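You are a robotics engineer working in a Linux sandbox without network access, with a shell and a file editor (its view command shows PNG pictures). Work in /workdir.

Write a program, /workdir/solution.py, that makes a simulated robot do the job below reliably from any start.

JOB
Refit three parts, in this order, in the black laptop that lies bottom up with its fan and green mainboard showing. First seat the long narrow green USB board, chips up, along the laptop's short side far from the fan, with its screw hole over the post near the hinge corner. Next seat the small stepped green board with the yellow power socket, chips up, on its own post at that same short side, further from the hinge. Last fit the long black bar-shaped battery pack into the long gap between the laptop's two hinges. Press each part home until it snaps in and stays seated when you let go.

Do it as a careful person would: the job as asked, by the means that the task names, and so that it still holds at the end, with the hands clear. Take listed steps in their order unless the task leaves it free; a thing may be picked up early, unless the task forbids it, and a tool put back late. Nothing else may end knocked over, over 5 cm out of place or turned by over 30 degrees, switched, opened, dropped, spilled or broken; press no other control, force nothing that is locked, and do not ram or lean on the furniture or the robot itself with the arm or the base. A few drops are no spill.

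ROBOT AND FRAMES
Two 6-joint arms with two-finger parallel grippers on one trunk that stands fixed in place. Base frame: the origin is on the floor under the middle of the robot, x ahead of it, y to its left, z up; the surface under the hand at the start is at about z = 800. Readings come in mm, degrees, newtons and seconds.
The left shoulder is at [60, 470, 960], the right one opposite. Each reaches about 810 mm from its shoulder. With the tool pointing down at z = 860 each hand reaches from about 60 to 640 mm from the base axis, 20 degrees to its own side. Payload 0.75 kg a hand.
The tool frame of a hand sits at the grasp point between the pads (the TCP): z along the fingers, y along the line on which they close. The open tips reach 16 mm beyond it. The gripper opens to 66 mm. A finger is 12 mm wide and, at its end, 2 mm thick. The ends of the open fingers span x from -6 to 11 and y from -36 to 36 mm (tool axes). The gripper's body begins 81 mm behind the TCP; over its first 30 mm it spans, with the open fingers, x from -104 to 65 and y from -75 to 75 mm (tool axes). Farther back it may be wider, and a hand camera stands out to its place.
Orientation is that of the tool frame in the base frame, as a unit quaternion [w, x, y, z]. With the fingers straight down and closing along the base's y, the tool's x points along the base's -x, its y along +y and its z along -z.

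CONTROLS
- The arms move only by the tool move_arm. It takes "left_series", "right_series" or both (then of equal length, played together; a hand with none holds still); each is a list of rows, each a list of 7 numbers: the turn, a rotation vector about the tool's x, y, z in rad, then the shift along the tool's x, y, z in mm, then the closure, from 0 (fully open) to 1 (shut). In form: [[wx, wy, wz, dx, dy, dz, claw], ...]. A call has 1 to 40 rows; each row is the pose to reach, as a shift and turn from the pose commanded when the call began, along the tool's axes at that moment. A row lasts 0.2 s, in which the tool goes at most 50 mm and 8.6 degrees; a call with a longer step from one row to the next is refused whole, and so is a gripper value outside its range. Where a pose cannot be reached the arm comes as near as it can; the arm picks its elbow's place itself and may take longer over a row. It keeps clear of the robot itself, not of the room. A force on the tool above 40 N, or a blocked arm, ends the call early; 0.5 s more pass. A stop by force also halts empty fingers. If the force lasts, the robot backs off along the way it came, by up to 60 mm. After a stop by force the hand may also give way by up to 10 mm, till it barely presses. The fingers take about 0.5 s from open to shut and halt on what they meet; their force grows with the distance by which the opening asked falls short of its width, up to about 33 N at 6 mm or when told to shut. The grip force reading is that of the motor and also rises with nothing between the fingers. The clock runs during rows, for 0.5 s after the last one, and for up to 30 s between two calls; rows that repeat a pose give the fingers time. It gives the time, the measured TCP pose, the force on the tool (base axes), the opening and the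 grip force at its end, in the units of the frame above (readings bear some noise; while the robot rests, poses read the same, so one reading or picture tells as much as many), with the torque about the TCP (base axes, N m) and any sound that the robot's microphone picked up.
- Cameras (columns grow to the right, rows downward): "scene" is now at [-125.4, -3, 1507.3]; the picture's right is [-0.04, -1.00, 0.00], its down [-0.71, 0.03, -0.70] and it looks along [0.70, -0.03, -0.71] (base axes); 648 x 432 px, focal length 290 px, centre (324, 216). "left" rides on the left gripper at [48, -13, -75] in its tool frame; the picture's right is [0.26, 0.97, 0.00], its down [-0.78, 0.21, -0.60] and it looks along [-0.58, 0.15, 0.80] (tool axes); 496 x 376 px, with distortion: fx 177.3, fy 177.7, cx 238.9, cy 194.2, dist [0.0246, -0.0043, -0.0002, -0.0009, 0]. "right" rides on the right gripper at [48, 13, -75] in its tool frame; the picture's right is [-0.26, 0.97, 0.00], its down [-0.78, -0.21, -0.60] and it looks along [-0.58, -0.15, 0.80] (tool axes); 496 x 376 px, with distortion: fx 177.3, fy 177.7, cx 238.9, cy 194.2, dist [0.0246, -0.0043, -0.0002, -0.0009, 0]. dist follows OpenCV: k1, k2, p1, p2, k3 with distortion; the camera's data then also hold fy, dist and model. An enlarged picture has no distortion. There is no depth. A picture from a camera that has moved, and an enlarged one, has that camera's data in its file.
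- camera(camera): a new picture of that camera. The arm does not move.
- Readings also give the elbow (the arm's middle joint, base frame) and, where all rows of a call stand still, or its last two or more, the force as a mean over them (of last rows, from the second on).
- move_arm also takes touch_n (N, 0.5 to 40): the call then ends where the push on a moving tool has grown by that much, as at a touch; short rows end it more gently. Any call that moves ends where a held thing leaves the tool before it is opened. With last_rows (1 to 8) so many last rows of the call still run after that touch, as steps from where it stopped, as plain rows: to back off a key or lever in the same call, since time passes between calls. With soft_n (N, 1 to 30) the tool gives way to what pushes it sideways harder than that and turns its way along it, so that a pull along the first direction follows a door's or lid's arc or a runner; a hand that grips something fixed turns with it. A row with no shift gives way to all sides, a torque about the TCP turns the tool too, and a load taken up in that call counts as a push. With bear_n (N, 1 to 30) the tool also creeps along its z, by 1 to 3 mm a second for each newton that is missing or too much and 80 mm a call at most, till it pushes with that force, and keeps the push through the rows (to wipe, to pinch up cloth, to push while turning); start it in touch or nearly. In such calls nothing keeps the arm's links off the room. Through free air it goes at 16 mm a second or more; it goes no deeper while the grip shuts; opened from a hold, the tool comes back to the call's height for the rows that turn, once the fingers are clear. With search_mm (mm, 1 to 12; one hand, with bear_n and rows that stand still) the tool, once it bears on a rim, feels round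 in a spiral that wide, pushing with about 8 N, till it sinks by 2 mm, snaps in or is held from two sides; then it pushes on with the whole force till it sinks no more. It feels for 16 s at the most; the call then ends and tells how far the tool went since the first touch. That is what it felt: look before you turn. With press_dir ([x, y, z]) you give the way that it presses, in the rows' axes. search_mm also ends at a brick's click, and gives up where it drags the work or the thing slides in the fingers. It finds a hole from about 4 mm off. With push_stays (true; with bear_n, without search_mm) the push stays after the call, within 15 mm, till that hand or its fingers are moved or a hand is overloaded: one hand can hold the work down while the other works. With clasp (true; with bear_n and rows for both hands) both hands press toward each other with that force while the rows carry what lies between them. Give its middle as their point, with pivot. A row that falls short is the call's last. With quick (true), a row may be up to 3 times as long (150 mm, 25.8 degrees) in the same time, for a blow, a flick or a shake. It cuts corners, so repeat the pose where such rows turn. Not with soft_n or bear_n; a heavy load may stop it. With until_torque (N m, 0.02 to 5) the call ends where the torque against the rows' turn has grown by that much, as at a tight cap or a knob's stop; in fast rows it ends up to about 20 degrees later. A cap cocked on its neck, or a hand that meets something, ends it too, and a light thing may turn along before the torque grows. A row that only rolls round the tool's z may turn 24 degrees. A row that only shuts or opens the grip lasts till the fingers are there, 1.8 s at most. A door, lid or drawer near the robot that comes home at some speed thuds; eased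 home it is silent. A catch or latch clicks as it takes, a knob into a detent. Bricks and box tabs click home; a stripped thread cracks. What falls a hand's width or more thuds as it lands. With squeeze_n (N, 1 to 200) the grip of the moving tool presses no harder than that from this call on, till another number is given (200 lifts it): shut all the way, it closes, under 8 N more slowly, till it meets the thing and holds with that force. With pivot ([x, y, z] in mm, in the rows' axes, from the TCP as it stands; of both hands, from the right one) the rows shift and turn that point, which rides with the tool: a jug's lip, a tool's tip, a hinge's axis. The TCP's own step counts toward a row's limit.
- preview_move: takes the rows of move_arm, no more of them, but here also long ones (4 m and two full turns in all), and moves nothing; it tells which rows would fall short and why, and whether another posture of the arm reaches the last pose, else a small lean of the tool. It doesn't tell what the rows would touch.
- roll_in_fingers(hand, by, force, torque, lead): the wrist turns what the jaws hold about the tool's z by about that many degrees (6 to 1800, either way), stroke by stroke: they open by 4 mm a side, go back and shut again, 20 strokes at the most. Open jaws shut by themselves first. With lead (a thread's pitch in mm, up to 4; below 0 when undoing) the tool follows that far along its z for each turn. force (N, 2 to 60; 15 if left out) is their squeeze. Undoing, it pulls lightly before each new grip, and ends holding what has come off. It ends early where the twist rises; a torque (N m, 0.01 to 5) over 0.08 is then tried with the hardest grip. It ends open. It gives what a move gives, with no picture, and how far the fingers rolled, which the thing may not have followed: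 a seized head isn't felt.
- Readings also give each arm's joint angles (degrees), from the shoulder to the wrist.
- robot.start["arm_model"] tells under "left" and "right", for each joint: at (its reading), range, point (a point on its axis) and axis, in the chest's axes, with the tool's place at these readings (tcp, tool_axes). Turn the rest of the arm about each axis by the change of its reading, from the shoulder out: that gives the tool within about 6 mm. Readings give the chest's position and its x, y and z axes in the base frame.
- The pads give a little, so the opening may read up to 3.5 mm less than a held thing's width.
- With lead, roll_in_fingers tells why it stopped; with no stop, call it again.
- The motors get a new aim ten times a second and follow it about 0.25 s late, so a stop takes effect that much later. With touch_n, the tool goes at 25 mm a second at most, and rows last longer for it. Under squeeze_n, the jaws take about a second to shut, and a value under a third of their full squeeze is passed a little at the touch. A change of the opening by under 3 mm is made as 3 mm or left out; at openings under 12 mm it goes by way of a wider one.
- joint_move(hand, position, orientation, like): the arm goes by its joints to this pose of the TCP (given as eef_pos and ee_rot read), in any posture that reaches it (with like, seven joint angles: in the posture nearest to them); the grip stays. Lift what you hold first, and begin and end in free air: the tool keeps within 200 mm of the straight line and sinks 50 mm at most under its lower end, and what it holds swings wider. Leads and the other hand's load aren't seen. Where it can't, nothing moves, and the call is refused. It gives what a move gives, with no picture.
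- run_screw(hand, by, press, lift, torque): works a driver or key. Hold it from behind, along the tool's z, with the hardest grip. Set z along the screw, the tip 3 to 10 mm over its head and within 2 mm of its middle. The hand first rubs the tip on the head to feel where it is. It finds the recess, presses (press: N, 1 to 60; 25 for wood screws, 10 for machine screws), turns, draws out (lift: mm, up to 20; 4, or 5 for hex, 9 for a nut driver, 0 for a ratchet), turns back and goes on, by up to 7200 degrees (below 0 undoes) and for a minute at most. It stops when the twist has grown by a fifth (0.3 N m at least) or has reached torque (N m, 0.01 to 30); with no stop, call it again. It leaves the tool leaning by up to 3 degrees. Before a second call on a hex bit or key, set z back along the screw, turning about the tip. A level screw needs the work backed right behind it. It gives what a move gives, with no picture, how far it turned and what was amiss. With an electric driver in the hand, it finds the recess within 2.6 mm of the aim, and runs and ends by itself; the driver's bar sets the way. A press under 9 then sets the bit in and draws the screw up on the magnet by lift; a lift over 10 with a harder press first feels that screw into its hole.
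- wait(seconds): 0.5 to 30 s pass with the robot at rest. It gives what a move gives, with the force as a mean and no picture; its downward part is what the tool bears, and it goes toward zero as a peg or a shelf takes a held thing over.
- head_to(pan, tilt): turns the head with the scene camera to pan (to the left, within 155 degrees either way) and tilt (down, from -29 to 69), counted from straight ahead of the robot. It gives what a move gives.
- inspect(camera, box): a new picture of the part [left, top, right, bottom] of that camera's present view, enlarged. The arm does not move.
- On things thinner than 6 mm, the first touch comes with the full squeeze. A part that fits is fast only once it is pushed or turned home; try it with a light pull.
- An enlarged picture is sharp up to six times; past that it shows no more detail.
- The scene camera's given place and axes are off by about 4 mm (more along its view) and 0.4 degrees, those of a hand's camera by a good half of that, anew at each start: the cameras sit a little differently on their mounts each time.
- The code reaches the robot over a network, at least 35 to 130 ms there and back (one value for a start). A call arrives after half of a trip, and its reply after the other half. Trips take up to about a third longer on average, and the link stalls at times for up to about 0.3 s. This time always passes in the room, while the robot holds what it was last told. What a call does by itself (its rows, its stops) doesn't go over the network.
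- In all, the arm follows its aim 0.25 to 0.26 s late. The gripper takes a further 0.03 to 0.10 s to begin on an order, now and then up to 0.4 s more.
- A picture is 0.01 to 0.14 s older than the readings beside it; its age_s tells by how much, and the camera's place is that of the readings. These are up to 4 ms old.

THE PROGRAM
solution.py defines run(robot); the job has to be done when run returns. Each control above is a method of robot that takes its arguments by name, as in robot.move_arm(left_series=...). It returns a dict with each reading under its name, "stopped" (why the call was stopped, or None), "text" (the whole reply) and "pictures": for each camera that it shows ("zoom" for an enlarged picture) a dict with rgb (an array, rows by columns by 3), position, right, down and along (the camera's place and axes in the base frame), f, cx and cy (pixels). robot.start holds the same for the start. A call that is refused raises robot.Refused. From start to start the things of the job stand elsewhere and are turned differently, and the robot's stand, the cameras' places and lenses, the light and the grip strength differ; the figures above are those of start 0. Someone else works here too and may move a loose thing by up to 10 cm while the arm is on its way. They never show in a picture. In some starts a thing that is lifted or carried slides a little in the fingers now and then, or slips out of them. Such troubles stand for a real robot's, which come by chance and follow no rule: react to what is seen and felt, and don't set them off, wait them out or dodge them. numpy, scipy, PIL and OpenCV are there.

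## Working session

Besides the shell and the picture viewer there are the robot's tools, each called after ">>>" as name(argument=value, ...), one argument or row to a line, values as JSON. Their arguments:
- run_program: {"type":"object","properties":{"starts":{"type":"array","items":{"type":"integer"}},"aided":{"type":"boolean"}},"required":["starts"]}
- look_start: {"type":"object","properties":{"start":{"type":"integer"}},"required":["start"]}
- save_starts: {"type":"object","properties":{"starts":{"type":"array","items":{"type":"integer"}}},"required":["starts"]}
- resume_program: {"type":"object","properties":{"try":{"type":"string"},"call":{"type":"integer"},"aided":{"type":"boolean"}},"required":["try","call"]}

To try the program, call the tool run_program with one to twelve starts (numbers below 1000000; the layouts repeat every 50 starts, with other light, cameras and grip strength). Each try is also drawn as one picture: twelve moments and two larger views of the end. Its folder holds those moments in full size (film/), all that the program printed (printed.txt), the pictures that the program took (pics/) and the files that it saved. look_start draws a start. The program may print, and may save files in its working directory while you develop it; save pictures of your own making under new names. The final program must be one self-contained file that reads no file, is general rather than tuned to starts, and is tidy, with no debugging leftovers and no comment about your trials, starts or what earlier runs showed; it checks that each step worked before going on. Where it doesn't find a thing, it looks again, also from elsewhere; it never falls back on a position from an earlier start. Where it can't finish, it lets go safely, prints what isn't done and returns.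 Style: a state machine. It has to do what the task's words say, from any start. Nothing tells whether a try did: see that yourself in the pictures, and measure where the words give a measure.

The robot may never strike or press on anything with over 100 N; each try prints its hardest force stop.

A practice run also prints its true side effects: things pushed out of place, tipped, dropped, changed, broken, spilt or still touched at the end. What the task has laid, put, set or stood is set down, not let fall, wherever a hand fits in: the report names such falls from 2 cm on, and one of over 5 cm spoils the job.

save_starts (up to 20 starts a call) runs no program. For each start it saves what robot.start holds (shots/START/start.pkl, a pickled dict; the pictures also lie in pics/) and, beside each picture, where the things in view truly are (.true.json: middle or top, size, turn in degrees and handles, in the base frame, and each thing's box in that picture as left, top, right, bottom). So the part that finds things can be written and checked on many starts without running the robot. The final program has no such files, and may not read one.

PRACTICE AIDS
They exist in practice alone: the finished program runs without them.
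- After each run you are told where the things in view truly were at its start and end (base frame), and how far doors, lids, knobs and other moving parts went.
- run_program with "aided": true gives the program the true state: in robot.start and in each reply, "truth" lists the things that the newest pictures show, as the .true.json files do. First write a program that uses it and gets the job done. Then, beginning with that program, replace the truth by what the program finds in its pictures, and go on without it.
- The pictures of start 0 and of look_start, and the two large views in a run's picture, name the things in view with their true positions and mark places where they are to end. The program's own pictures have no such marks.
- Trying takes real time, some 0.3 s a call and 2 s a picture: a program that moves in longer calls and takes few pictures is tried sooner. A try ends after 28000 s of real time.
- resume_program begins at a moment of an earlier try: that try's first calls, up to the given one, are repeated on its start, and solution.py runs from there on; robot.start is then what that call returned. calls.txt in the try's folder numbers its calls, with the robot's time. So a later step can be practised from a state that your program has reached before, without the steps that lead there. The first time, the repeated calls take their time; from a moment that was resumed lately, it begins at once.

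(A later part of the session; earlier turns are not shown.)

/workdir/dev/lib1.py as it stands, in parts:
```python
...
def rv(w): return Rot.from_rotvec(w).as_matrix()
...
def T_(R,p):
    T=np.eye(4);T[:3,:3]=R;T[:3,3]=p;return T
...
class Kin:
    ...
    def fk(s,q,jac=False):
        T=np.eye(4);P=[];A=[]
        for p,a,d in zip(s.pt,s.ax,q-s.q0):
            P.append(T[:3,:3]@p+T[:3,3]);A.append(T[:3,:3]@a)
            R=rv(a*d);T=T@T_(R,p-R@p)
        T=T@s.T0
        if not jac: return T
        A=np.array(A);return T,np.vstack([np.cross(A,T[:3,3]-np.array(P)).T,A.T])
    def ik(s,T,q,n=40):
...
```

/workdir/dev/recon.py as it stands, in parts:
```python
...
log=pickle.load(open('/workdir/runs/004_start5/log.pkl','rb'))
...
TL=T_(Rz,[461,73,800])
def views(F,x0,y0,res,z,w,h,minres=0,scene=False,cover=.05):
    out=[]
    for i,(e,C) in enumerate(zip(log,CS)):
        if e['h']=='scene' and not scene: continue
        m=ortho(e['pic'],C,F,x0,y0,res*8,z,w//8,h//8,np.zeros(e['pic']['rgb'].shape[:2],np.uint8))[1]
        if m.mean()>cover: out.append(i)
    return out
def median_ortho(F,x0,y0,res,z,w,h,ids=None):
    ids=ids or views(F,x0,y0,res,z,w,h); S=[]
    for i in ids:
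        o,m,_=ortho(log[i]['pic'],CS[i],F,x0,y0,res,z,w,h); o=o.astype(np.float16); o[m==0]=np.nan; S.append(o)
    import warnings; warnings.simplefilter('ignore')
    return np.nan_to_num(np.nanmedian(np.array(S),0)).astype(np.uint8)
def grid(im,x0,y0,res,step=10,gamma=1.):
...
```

View /workdir/pics/m1.png

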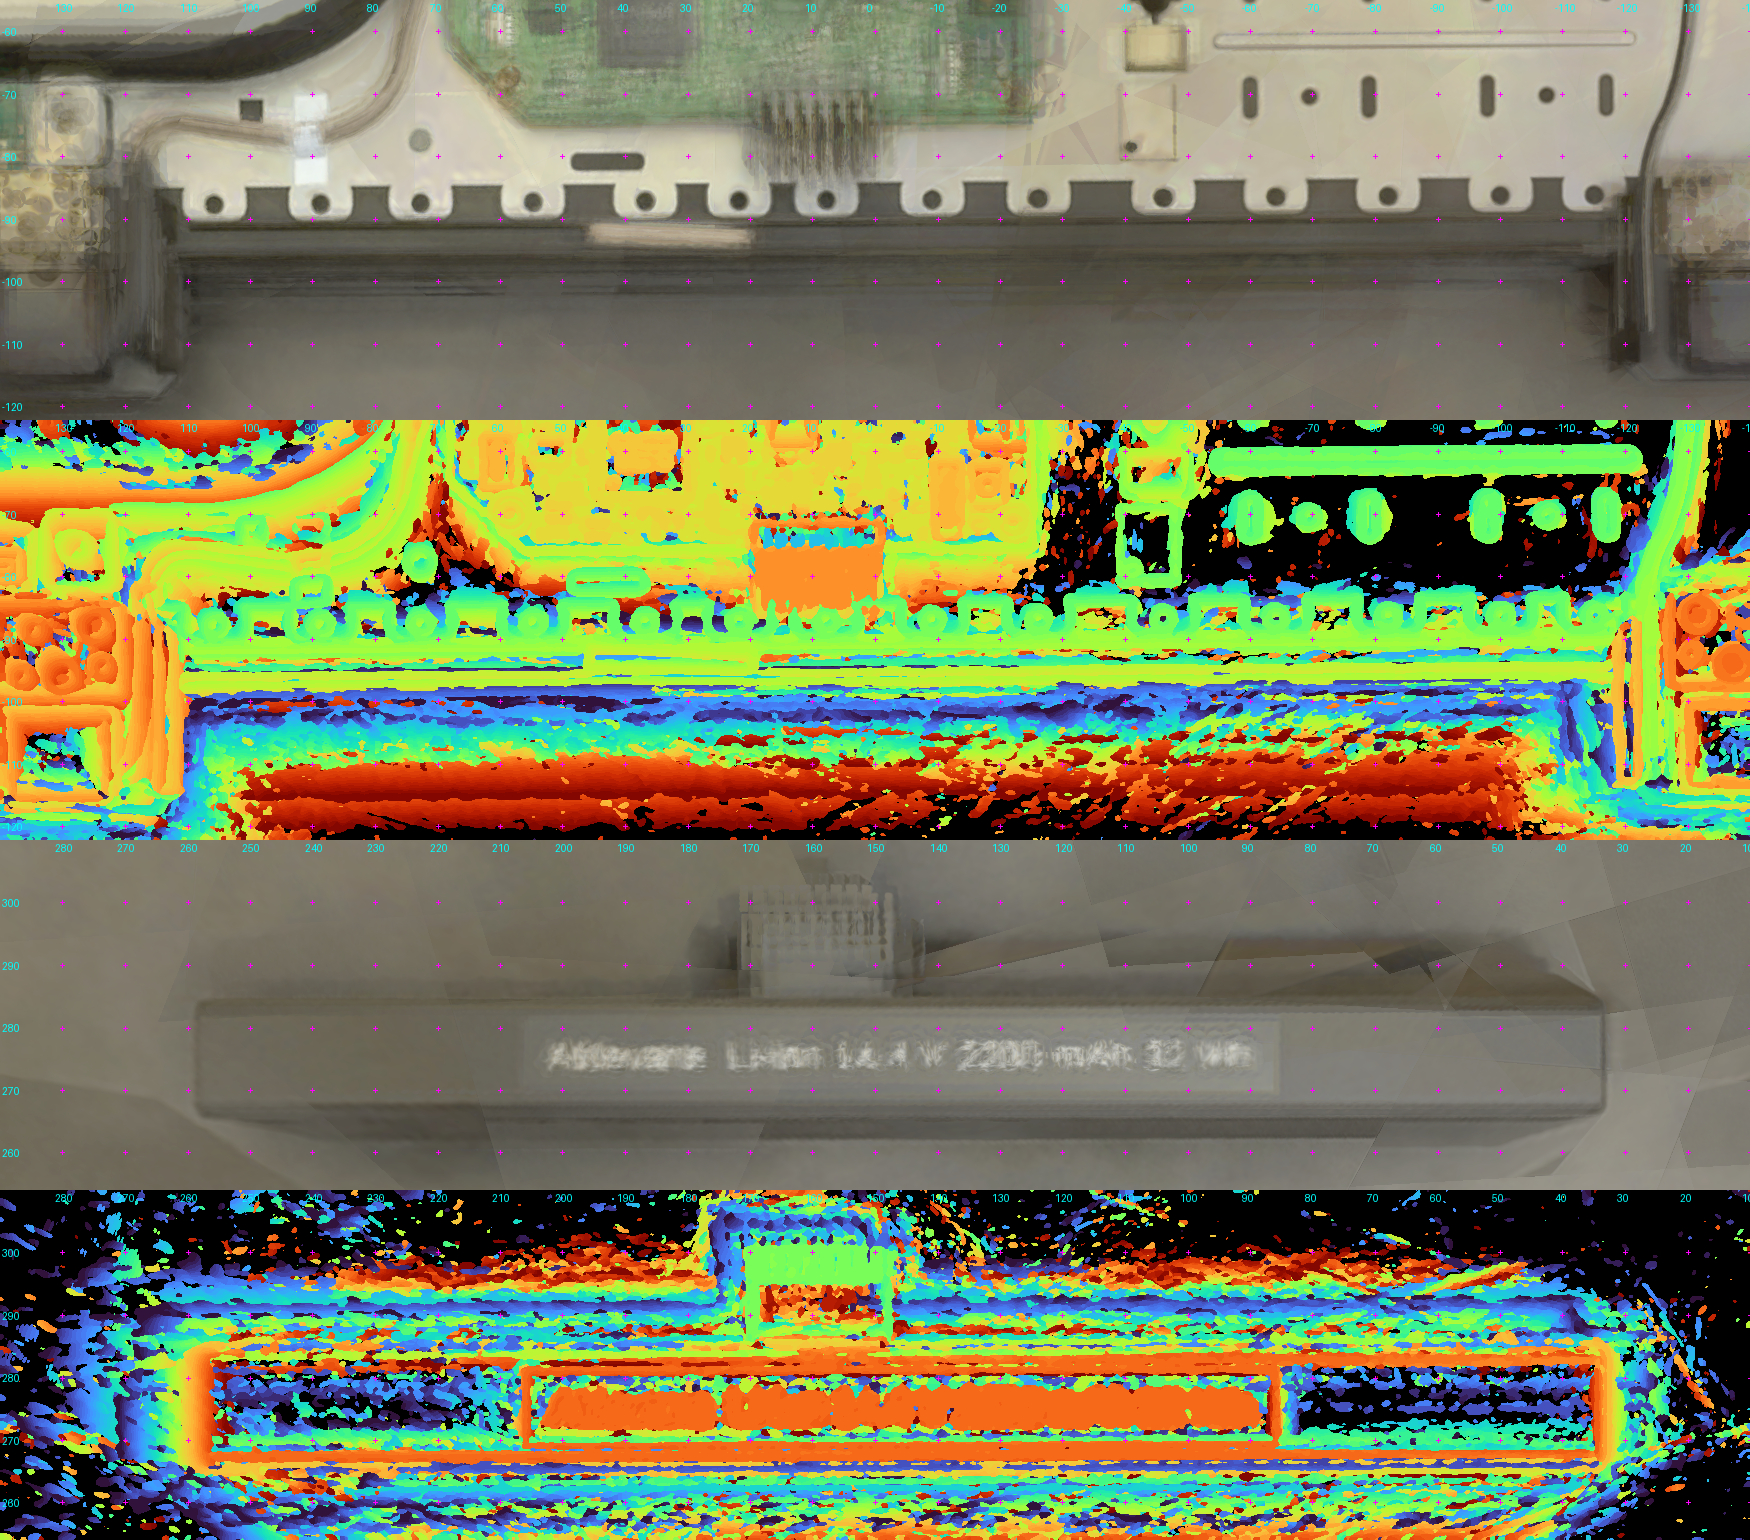

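View /workdir/pics/m.png

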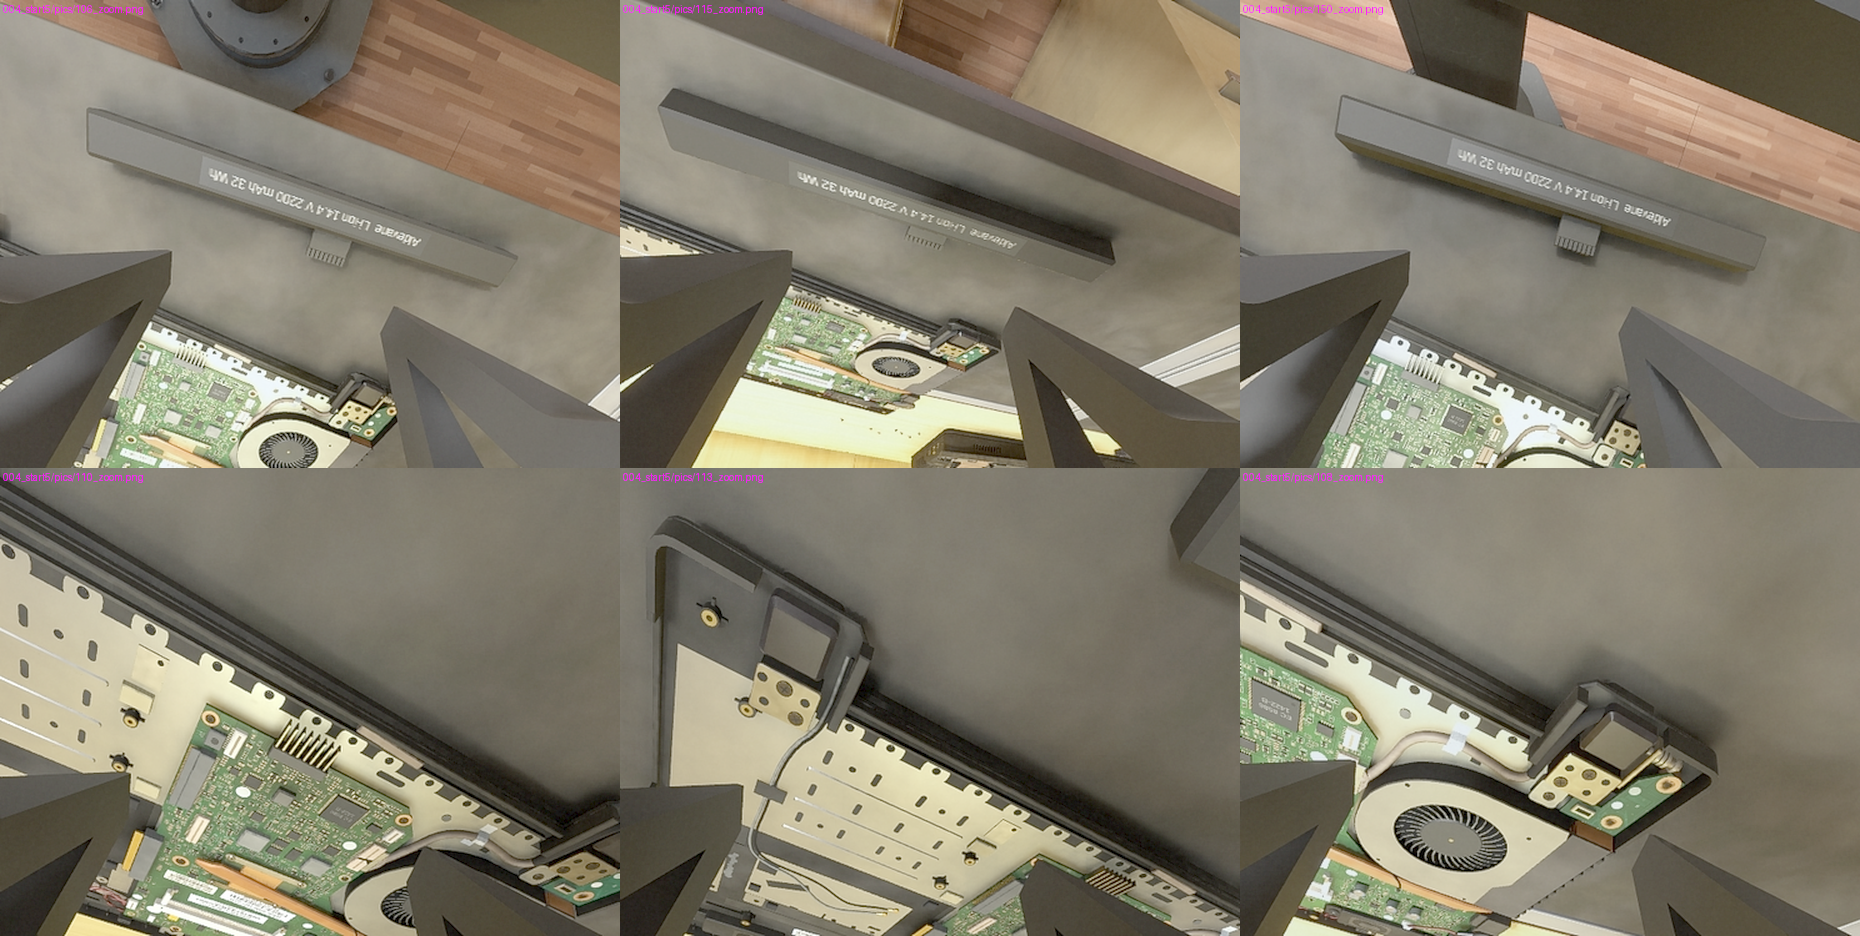

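```bash
cd /workdir; cat > dev/t5.py <<'E'
import sys; sys.path.insert(0,'/workdir/dev')
from recon import *
np.set_printoptions(suppress=True,linewidth=170,precision=2)
st=pickle.load(open('shots/5/start.pkl','rb'))
K={h:Kin(st,h) for h in['left','right']};prev={}
for e in log[5:41:1]:
    h=e['h'];qc,_=K[h].ik(e['cmd'],e['q']);T,J=K[h].fk(e['q'],True);J[:3]/=1000
    tau=J.T@np.r_[e['F'],e['M']]
    d=np.degrees(e['q']-prev.get(h,e['q']));prev[h]=e['q']
    print(np.degrees(qc-e['q']),'tau',tau,'moved',d.round(0))
E
python3 dev/t5.py | head -24
```

```text
[ 0.01  0.74 -0.15 -0.36 -0.35  0.06] tau [-0.31  1.27  5.29 -0.06  3.31 -0.01] moved [0. 0. 0. 0. 0. 0.]
[ 0.1   0.17  0.42 -0.16 -0.26  0.04] tau [-0.36  2.2   6.26 -0.06  4.26  0.01] moved [ 11.   8. -14.  -0.   6.  11.]
[-0.12  0.11  0.47 -0.16 -0.35 -0.27] tau [-0.01  3.5   7.16 -0.01  5.43  0.04] moved [ -5.   7. -16.   0.   9.  -5.]
[-0.14 -1.91  0.47 -0.79 -0.43  0.41] tau [ 1.13  0.16 -5.25 -0.18 -3.76  0.08] moved [ -6.  -8.  27. -20. -34.   4.]
[ 0.36 -1.4   0.21 -0.5  -0.16  0.49] tau [ 0.87  0.55 -4.61 -0.38 -2.83  0.04] moved [ 11. -18.  28.  -7.  -5.  18.]
[ 0.32  0.44  0.08 -0.03  0.01  0.46] tau [-1.73  1.15  4.78  0.24  2.81 -0.05] moved [ 11.   7. -16.   0.  10.   7.]
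[-0.03  0.69 -0.27 -0.07 -0.03  0.09] tau [-1.22  1.24  5.28  0.46  3.22  0.01] moved [-5.  2. -6.  2.  2. -8.]
[-0.03  0.81 -0.55 -0.3  -0.22  0.07] tau [-0.47  0.83  4.89  0.46  3.69 -0.02] moved [-7.  6. -8.  3. -0. -9.]
[-0.12 -1.28 -0.44 -0.12  0.52 -0.07] tau [-0.07  1.53 -1.08 -0.08 -1.23 -0.05] moved [-16.  -1.   9.  30. -16. -76.]
[ 0.14 -1.3   0.25 -0.32 -0.28  0.18] tau [ 0.14  1.27 -4.03  0.13 -2.24  0.05] moved [  9. -19.  29.  -5. -10.  12.]
[ 0.01  0.63 -0.23  0.29  0.12 -0.33] tau [-0.77  0.39  4.46  0.02  2.37 -0.  ] moved [ 13.   5. -12. -11.   5.  21.]
[-0.31  0.75 -0.46  0.26  0.25 -0.53] tau [ 0.01  0.56  4.69 -0.02  2.57 -0.07] moved [ -6.   2.  -6.   5.   3. -10.]
[-0.11  0.44 -0.27 -0.1   0.11 -0.17] tau [ 0.02  1.06  4.92 -0.11  2.78 -0.05] moved [ -7.   8. -11.   5.   3. -10.]
[-0.05  0.39 -0.34 -0.36  0.15  0.25] tau [ 2.14  1.37  5.43 -0.38  3.76 -0.01] moved [-15.   9. -13.  24.  20. -70.]
[ 0.23 -1.57  0.22 -0.52 -0.08  0.78] tau [-1.44  0.76 -4.24  0.14 -2.74 -0.11] moved [  5. -19.  34.   4. -14.  -2.]
[ 0.07  0.82 -0.69 -0.22  0.03  0.21] tau [ 0.5   0.3   4.48 -0.34  3.    0.03] moved [14.  2. -8. -5. -2. 18.]
[-0.08  0.76 -0.51 -0.22  0.31  0.16] tau [ 1.13  1.21  5.27 -0.53  3.03 -0.03] moved [-7.  4. -9.  0.  7. -4.]
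[-0.15  0.83 -0.72 -0.35  0.19  0.21] tau [ 1.38  0.9   5.06 -0.27  3.45  0.05] moved [ -5.   9. -14.  -0.   6.  -3.]
[ 0.21  0.86 -0.93 -0.33  0.29  0.27] tau [-0.58  3.72  6.88 -0.13  6.13 -0.02] moved [  1.  20. -38. -24.  31.  12.]
[ 0.23 -1.72  0.16 -0.23 -0.01  0.4 ] tau [-0.65 -0.36 -5.74 -0.19 -3.96 -0.02] moved [  8. -24.  46.  -0. -20.   8.]
[ 0.15  0.6  -0.26  0.08  0.09  0.21] tau [-0.38  1.68  5.69 -0.04  3.97  0.02] moved [ 11.   7. -16.  -0.   7.  11.]
[-0.12  0.41 -0.07  0.07  0.09 -0.06] tau [0.39 2.79 6.64 0.14 4.97 0.06] moved [ -5.   5. -13.   0.   7.  -5.]
[ 0.03 -0.03  0.56 -0.03 -0.3   0.08] tau [0.47 3.8  6.41 0.09 6.01 0.02] moved [ -5.  13. -22.   0.   9.  -5.]
[-0.23  0.82 -0.85 -0.26  0.52 -0.02] tau [-1.16  2.71  6.3   0.65  4.96  0.03] moved [ -4.  -8.  20. -20. -13. 135.]
```

```bash
cd /workdir; cat >> dev/recon.py <<'E'
TLAP=TL@T_(rv([0,0,np.radians(.39)]),[1.3,-3.1,-1.9])
TUSB=T_(np.eye(3),[387.8,-143.5,798.1])
TJACK=T_(np.eye(3),[546.8,-134.8,798.1])
TBAT=T_(rv([0,0,np.radians(.0)]),[275.7,146,798.1])
def best_ortho(F,x0,y0,res,z,w,h,cover=.6):
    return median_ortho(F,x0,y0,res,z,w,h,views(F,x0,y0,res,z,w,h,cover=cover))
E
cat > dev/t6.py <<'E'
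import sys; sys.path.insert(0,'/workdir/dev')
from recon import *
def plane(P,thr=.15):
    best=None;rng=np.random.default_rng(0)
    A=np.c_[P[:,:2],np.ones(len(P))]
    for i in range(1000):
        k=rng.choice(len(P),3,replace=False)
        try:c=np.linalg.solve(A[k],P[k,2])
        except: continue
        m=np.abs(A@c-P[:,2])<thr
        if best is None or m.sum()>best.sum():best=m
    c=np.linalg.lstsq(A[best],P[best,2],rcond=None)[0];return np.degrees(c[:2]).round(2),c[2].round(2),best.sum(),len(P)
box=lambda P,x0,x1,y0,y1:P[(P[:,0]>x0)&(P[:,0]<x1)&(P[:,1]>y0)&(P[:,1]<y1)]
loc=lambda F:(X-F[:3,3])@F[:3,:3]
print(plane(box(loc(TUSB),-35,80,-28,12)),plane(box(loc(TJACK),-41,6,-25,5)),plane(box(loc(TLAP),-95,60,-170,-35)),plane(box(loc(TBAT),-10,10,-100,100)))
u=grid(best_ortho(TUSB,82,12,.09,1.1,470,1290),82,12,.09,5,.7)
j=np.vstack([grid(best_ortho(TJACK,7,8,.06,5.6,600,840),7,8,.06,5,.7),np.zeros((450,600,3),np.uint8)])
j[840:]=grid(best_ortho(TUSB,6,0,.06,6.1,600,450),6,0,.06,5,.7)
Image.fromarray(np.hstack([u,j])).save('pics/m.png')
E
python3 dev/t6.py
```

```text
(array([0.37, 0.55]), np.float64(0.98), np.int64(149), 390) (array([-2.36,  3.69]), np.float64(5.11), np.int64(22), 75) (array([0.1, 0. ]), np.float64(10.04), np.int64(143), 377) (array([-0.11,  0.07]), np.float64(17.96), np.int64(214), 246)
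```

View /workdir/pics/m.png

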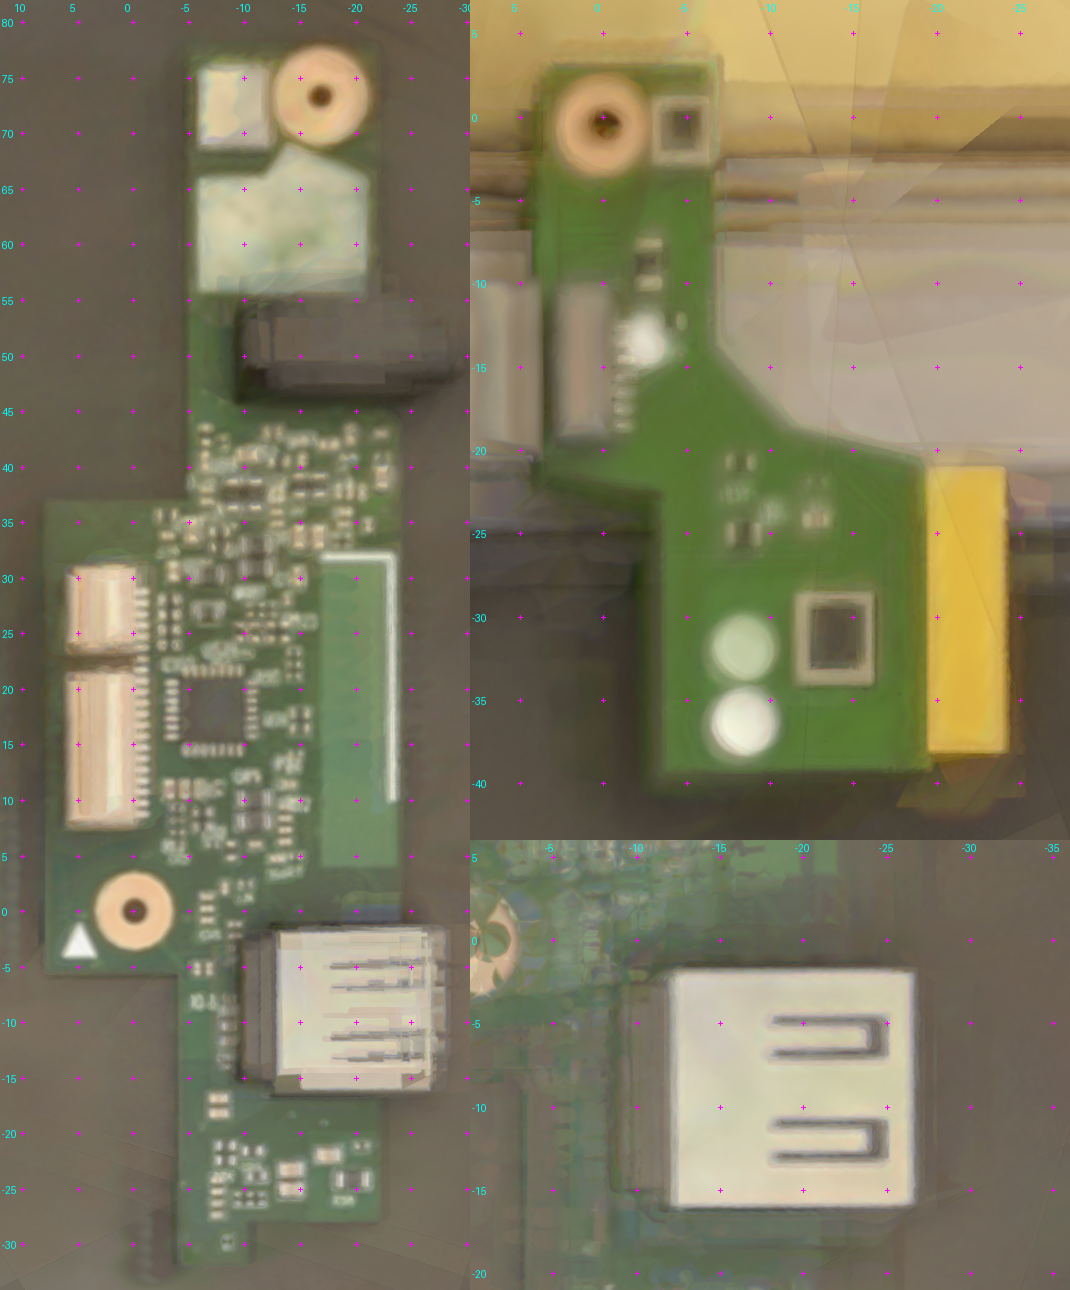

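```bash
cd /workdir; cat > dev/t7.py <<'E'
import sys; sys.path.insert(0,'/workdir/dev')
from recon import *
a=median_ortho(TLAP,122,174,.2,10,1740,1220,views(TLAP,122,174,.2,10,1740,1220,cover=.1))
b=median_ortho(TLAP,122,174,.2,14,1740,1220,[1,2,64])
a[:,:1000]=np.where((np.arange(1220)<950)[:,None,None],b[:,:1000],a[:,:1000])
Image.fromarray(grid(a,122,174,.2,10,.7)).save('pics/m.png')
E
python3 dev/t7.py
```

```text
bash:  1422 Killed                     python3 dev/t7.py
```

View /workdir/pics/m.png

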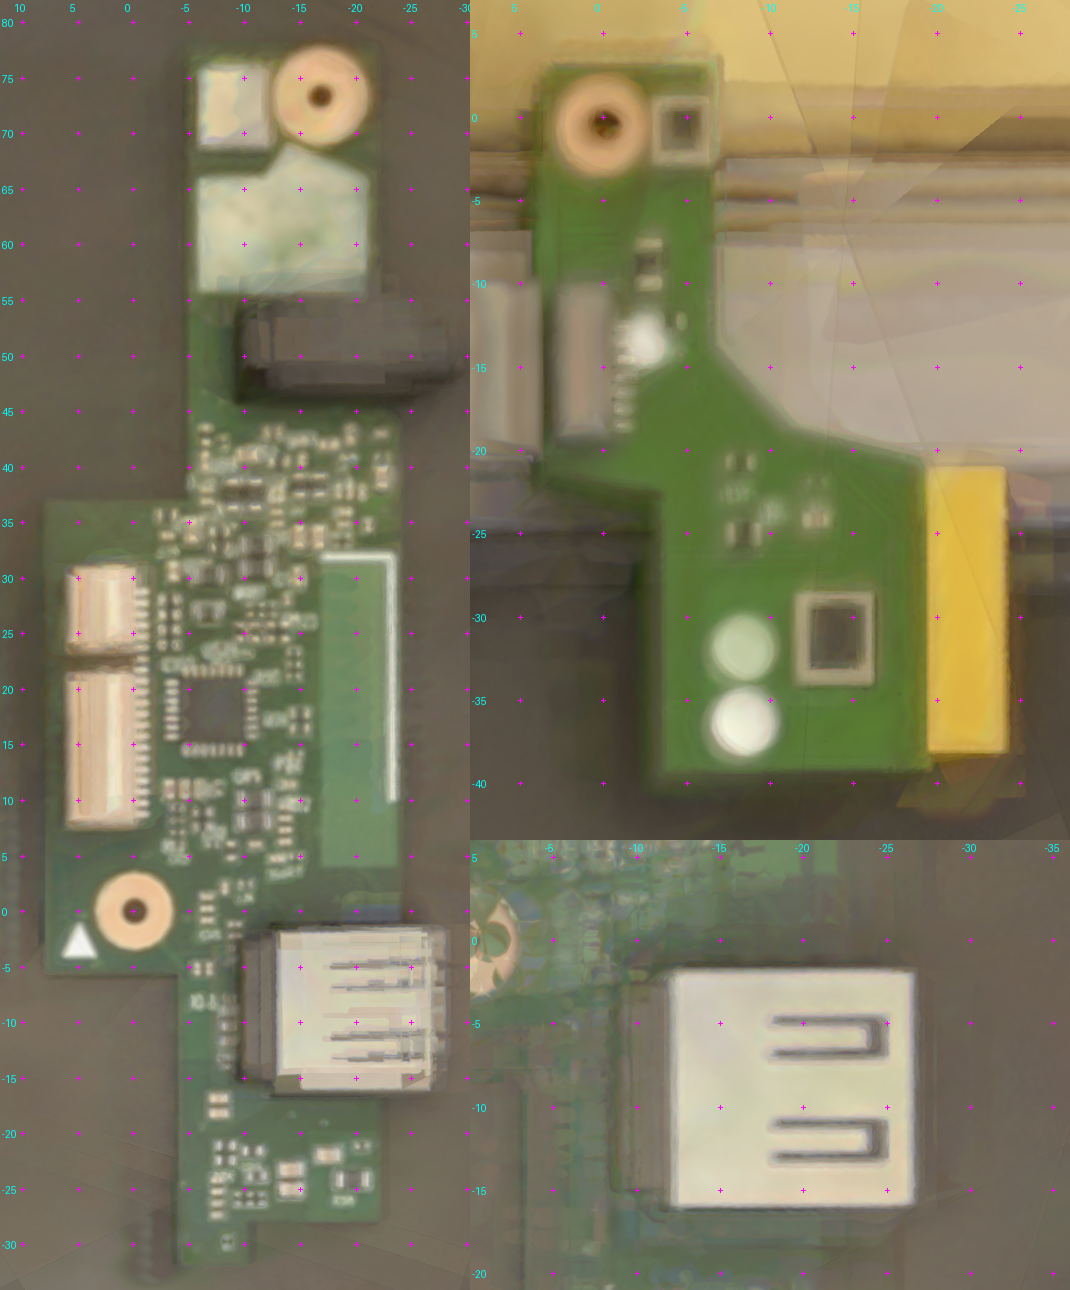

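```bash
cd /workdir; cat > dev/t7.py <<'E'
import sys; sys.path.insert(0,'/workdir/dev')
from recon import *
a=np.zeros((1200,1760,3),np.uint8)
for r in range(0,1200,240):
    for c in range(0,1760,352):
        x0,y0=120-r*.2,176-c*.2
        z=14 if (c<1056 and r<960) else 10
        ids=views(TLAP,x0,y0,.2,z,352,240,cover=.4)
        if z==14 and r<720 or len(ids)<3: ids=[1,2,64] if c<1056 else [0,1,1]
        a[r:r+240,c:c+352]=median_ortho(TLAP,x0,y0,.2,z,352,240,ids)
Image.fromarray(grid(a,120,176,.2,10,.7)).save('pics/m.png')
E
python3 dev/t7.py
```

```text
(no output)
```

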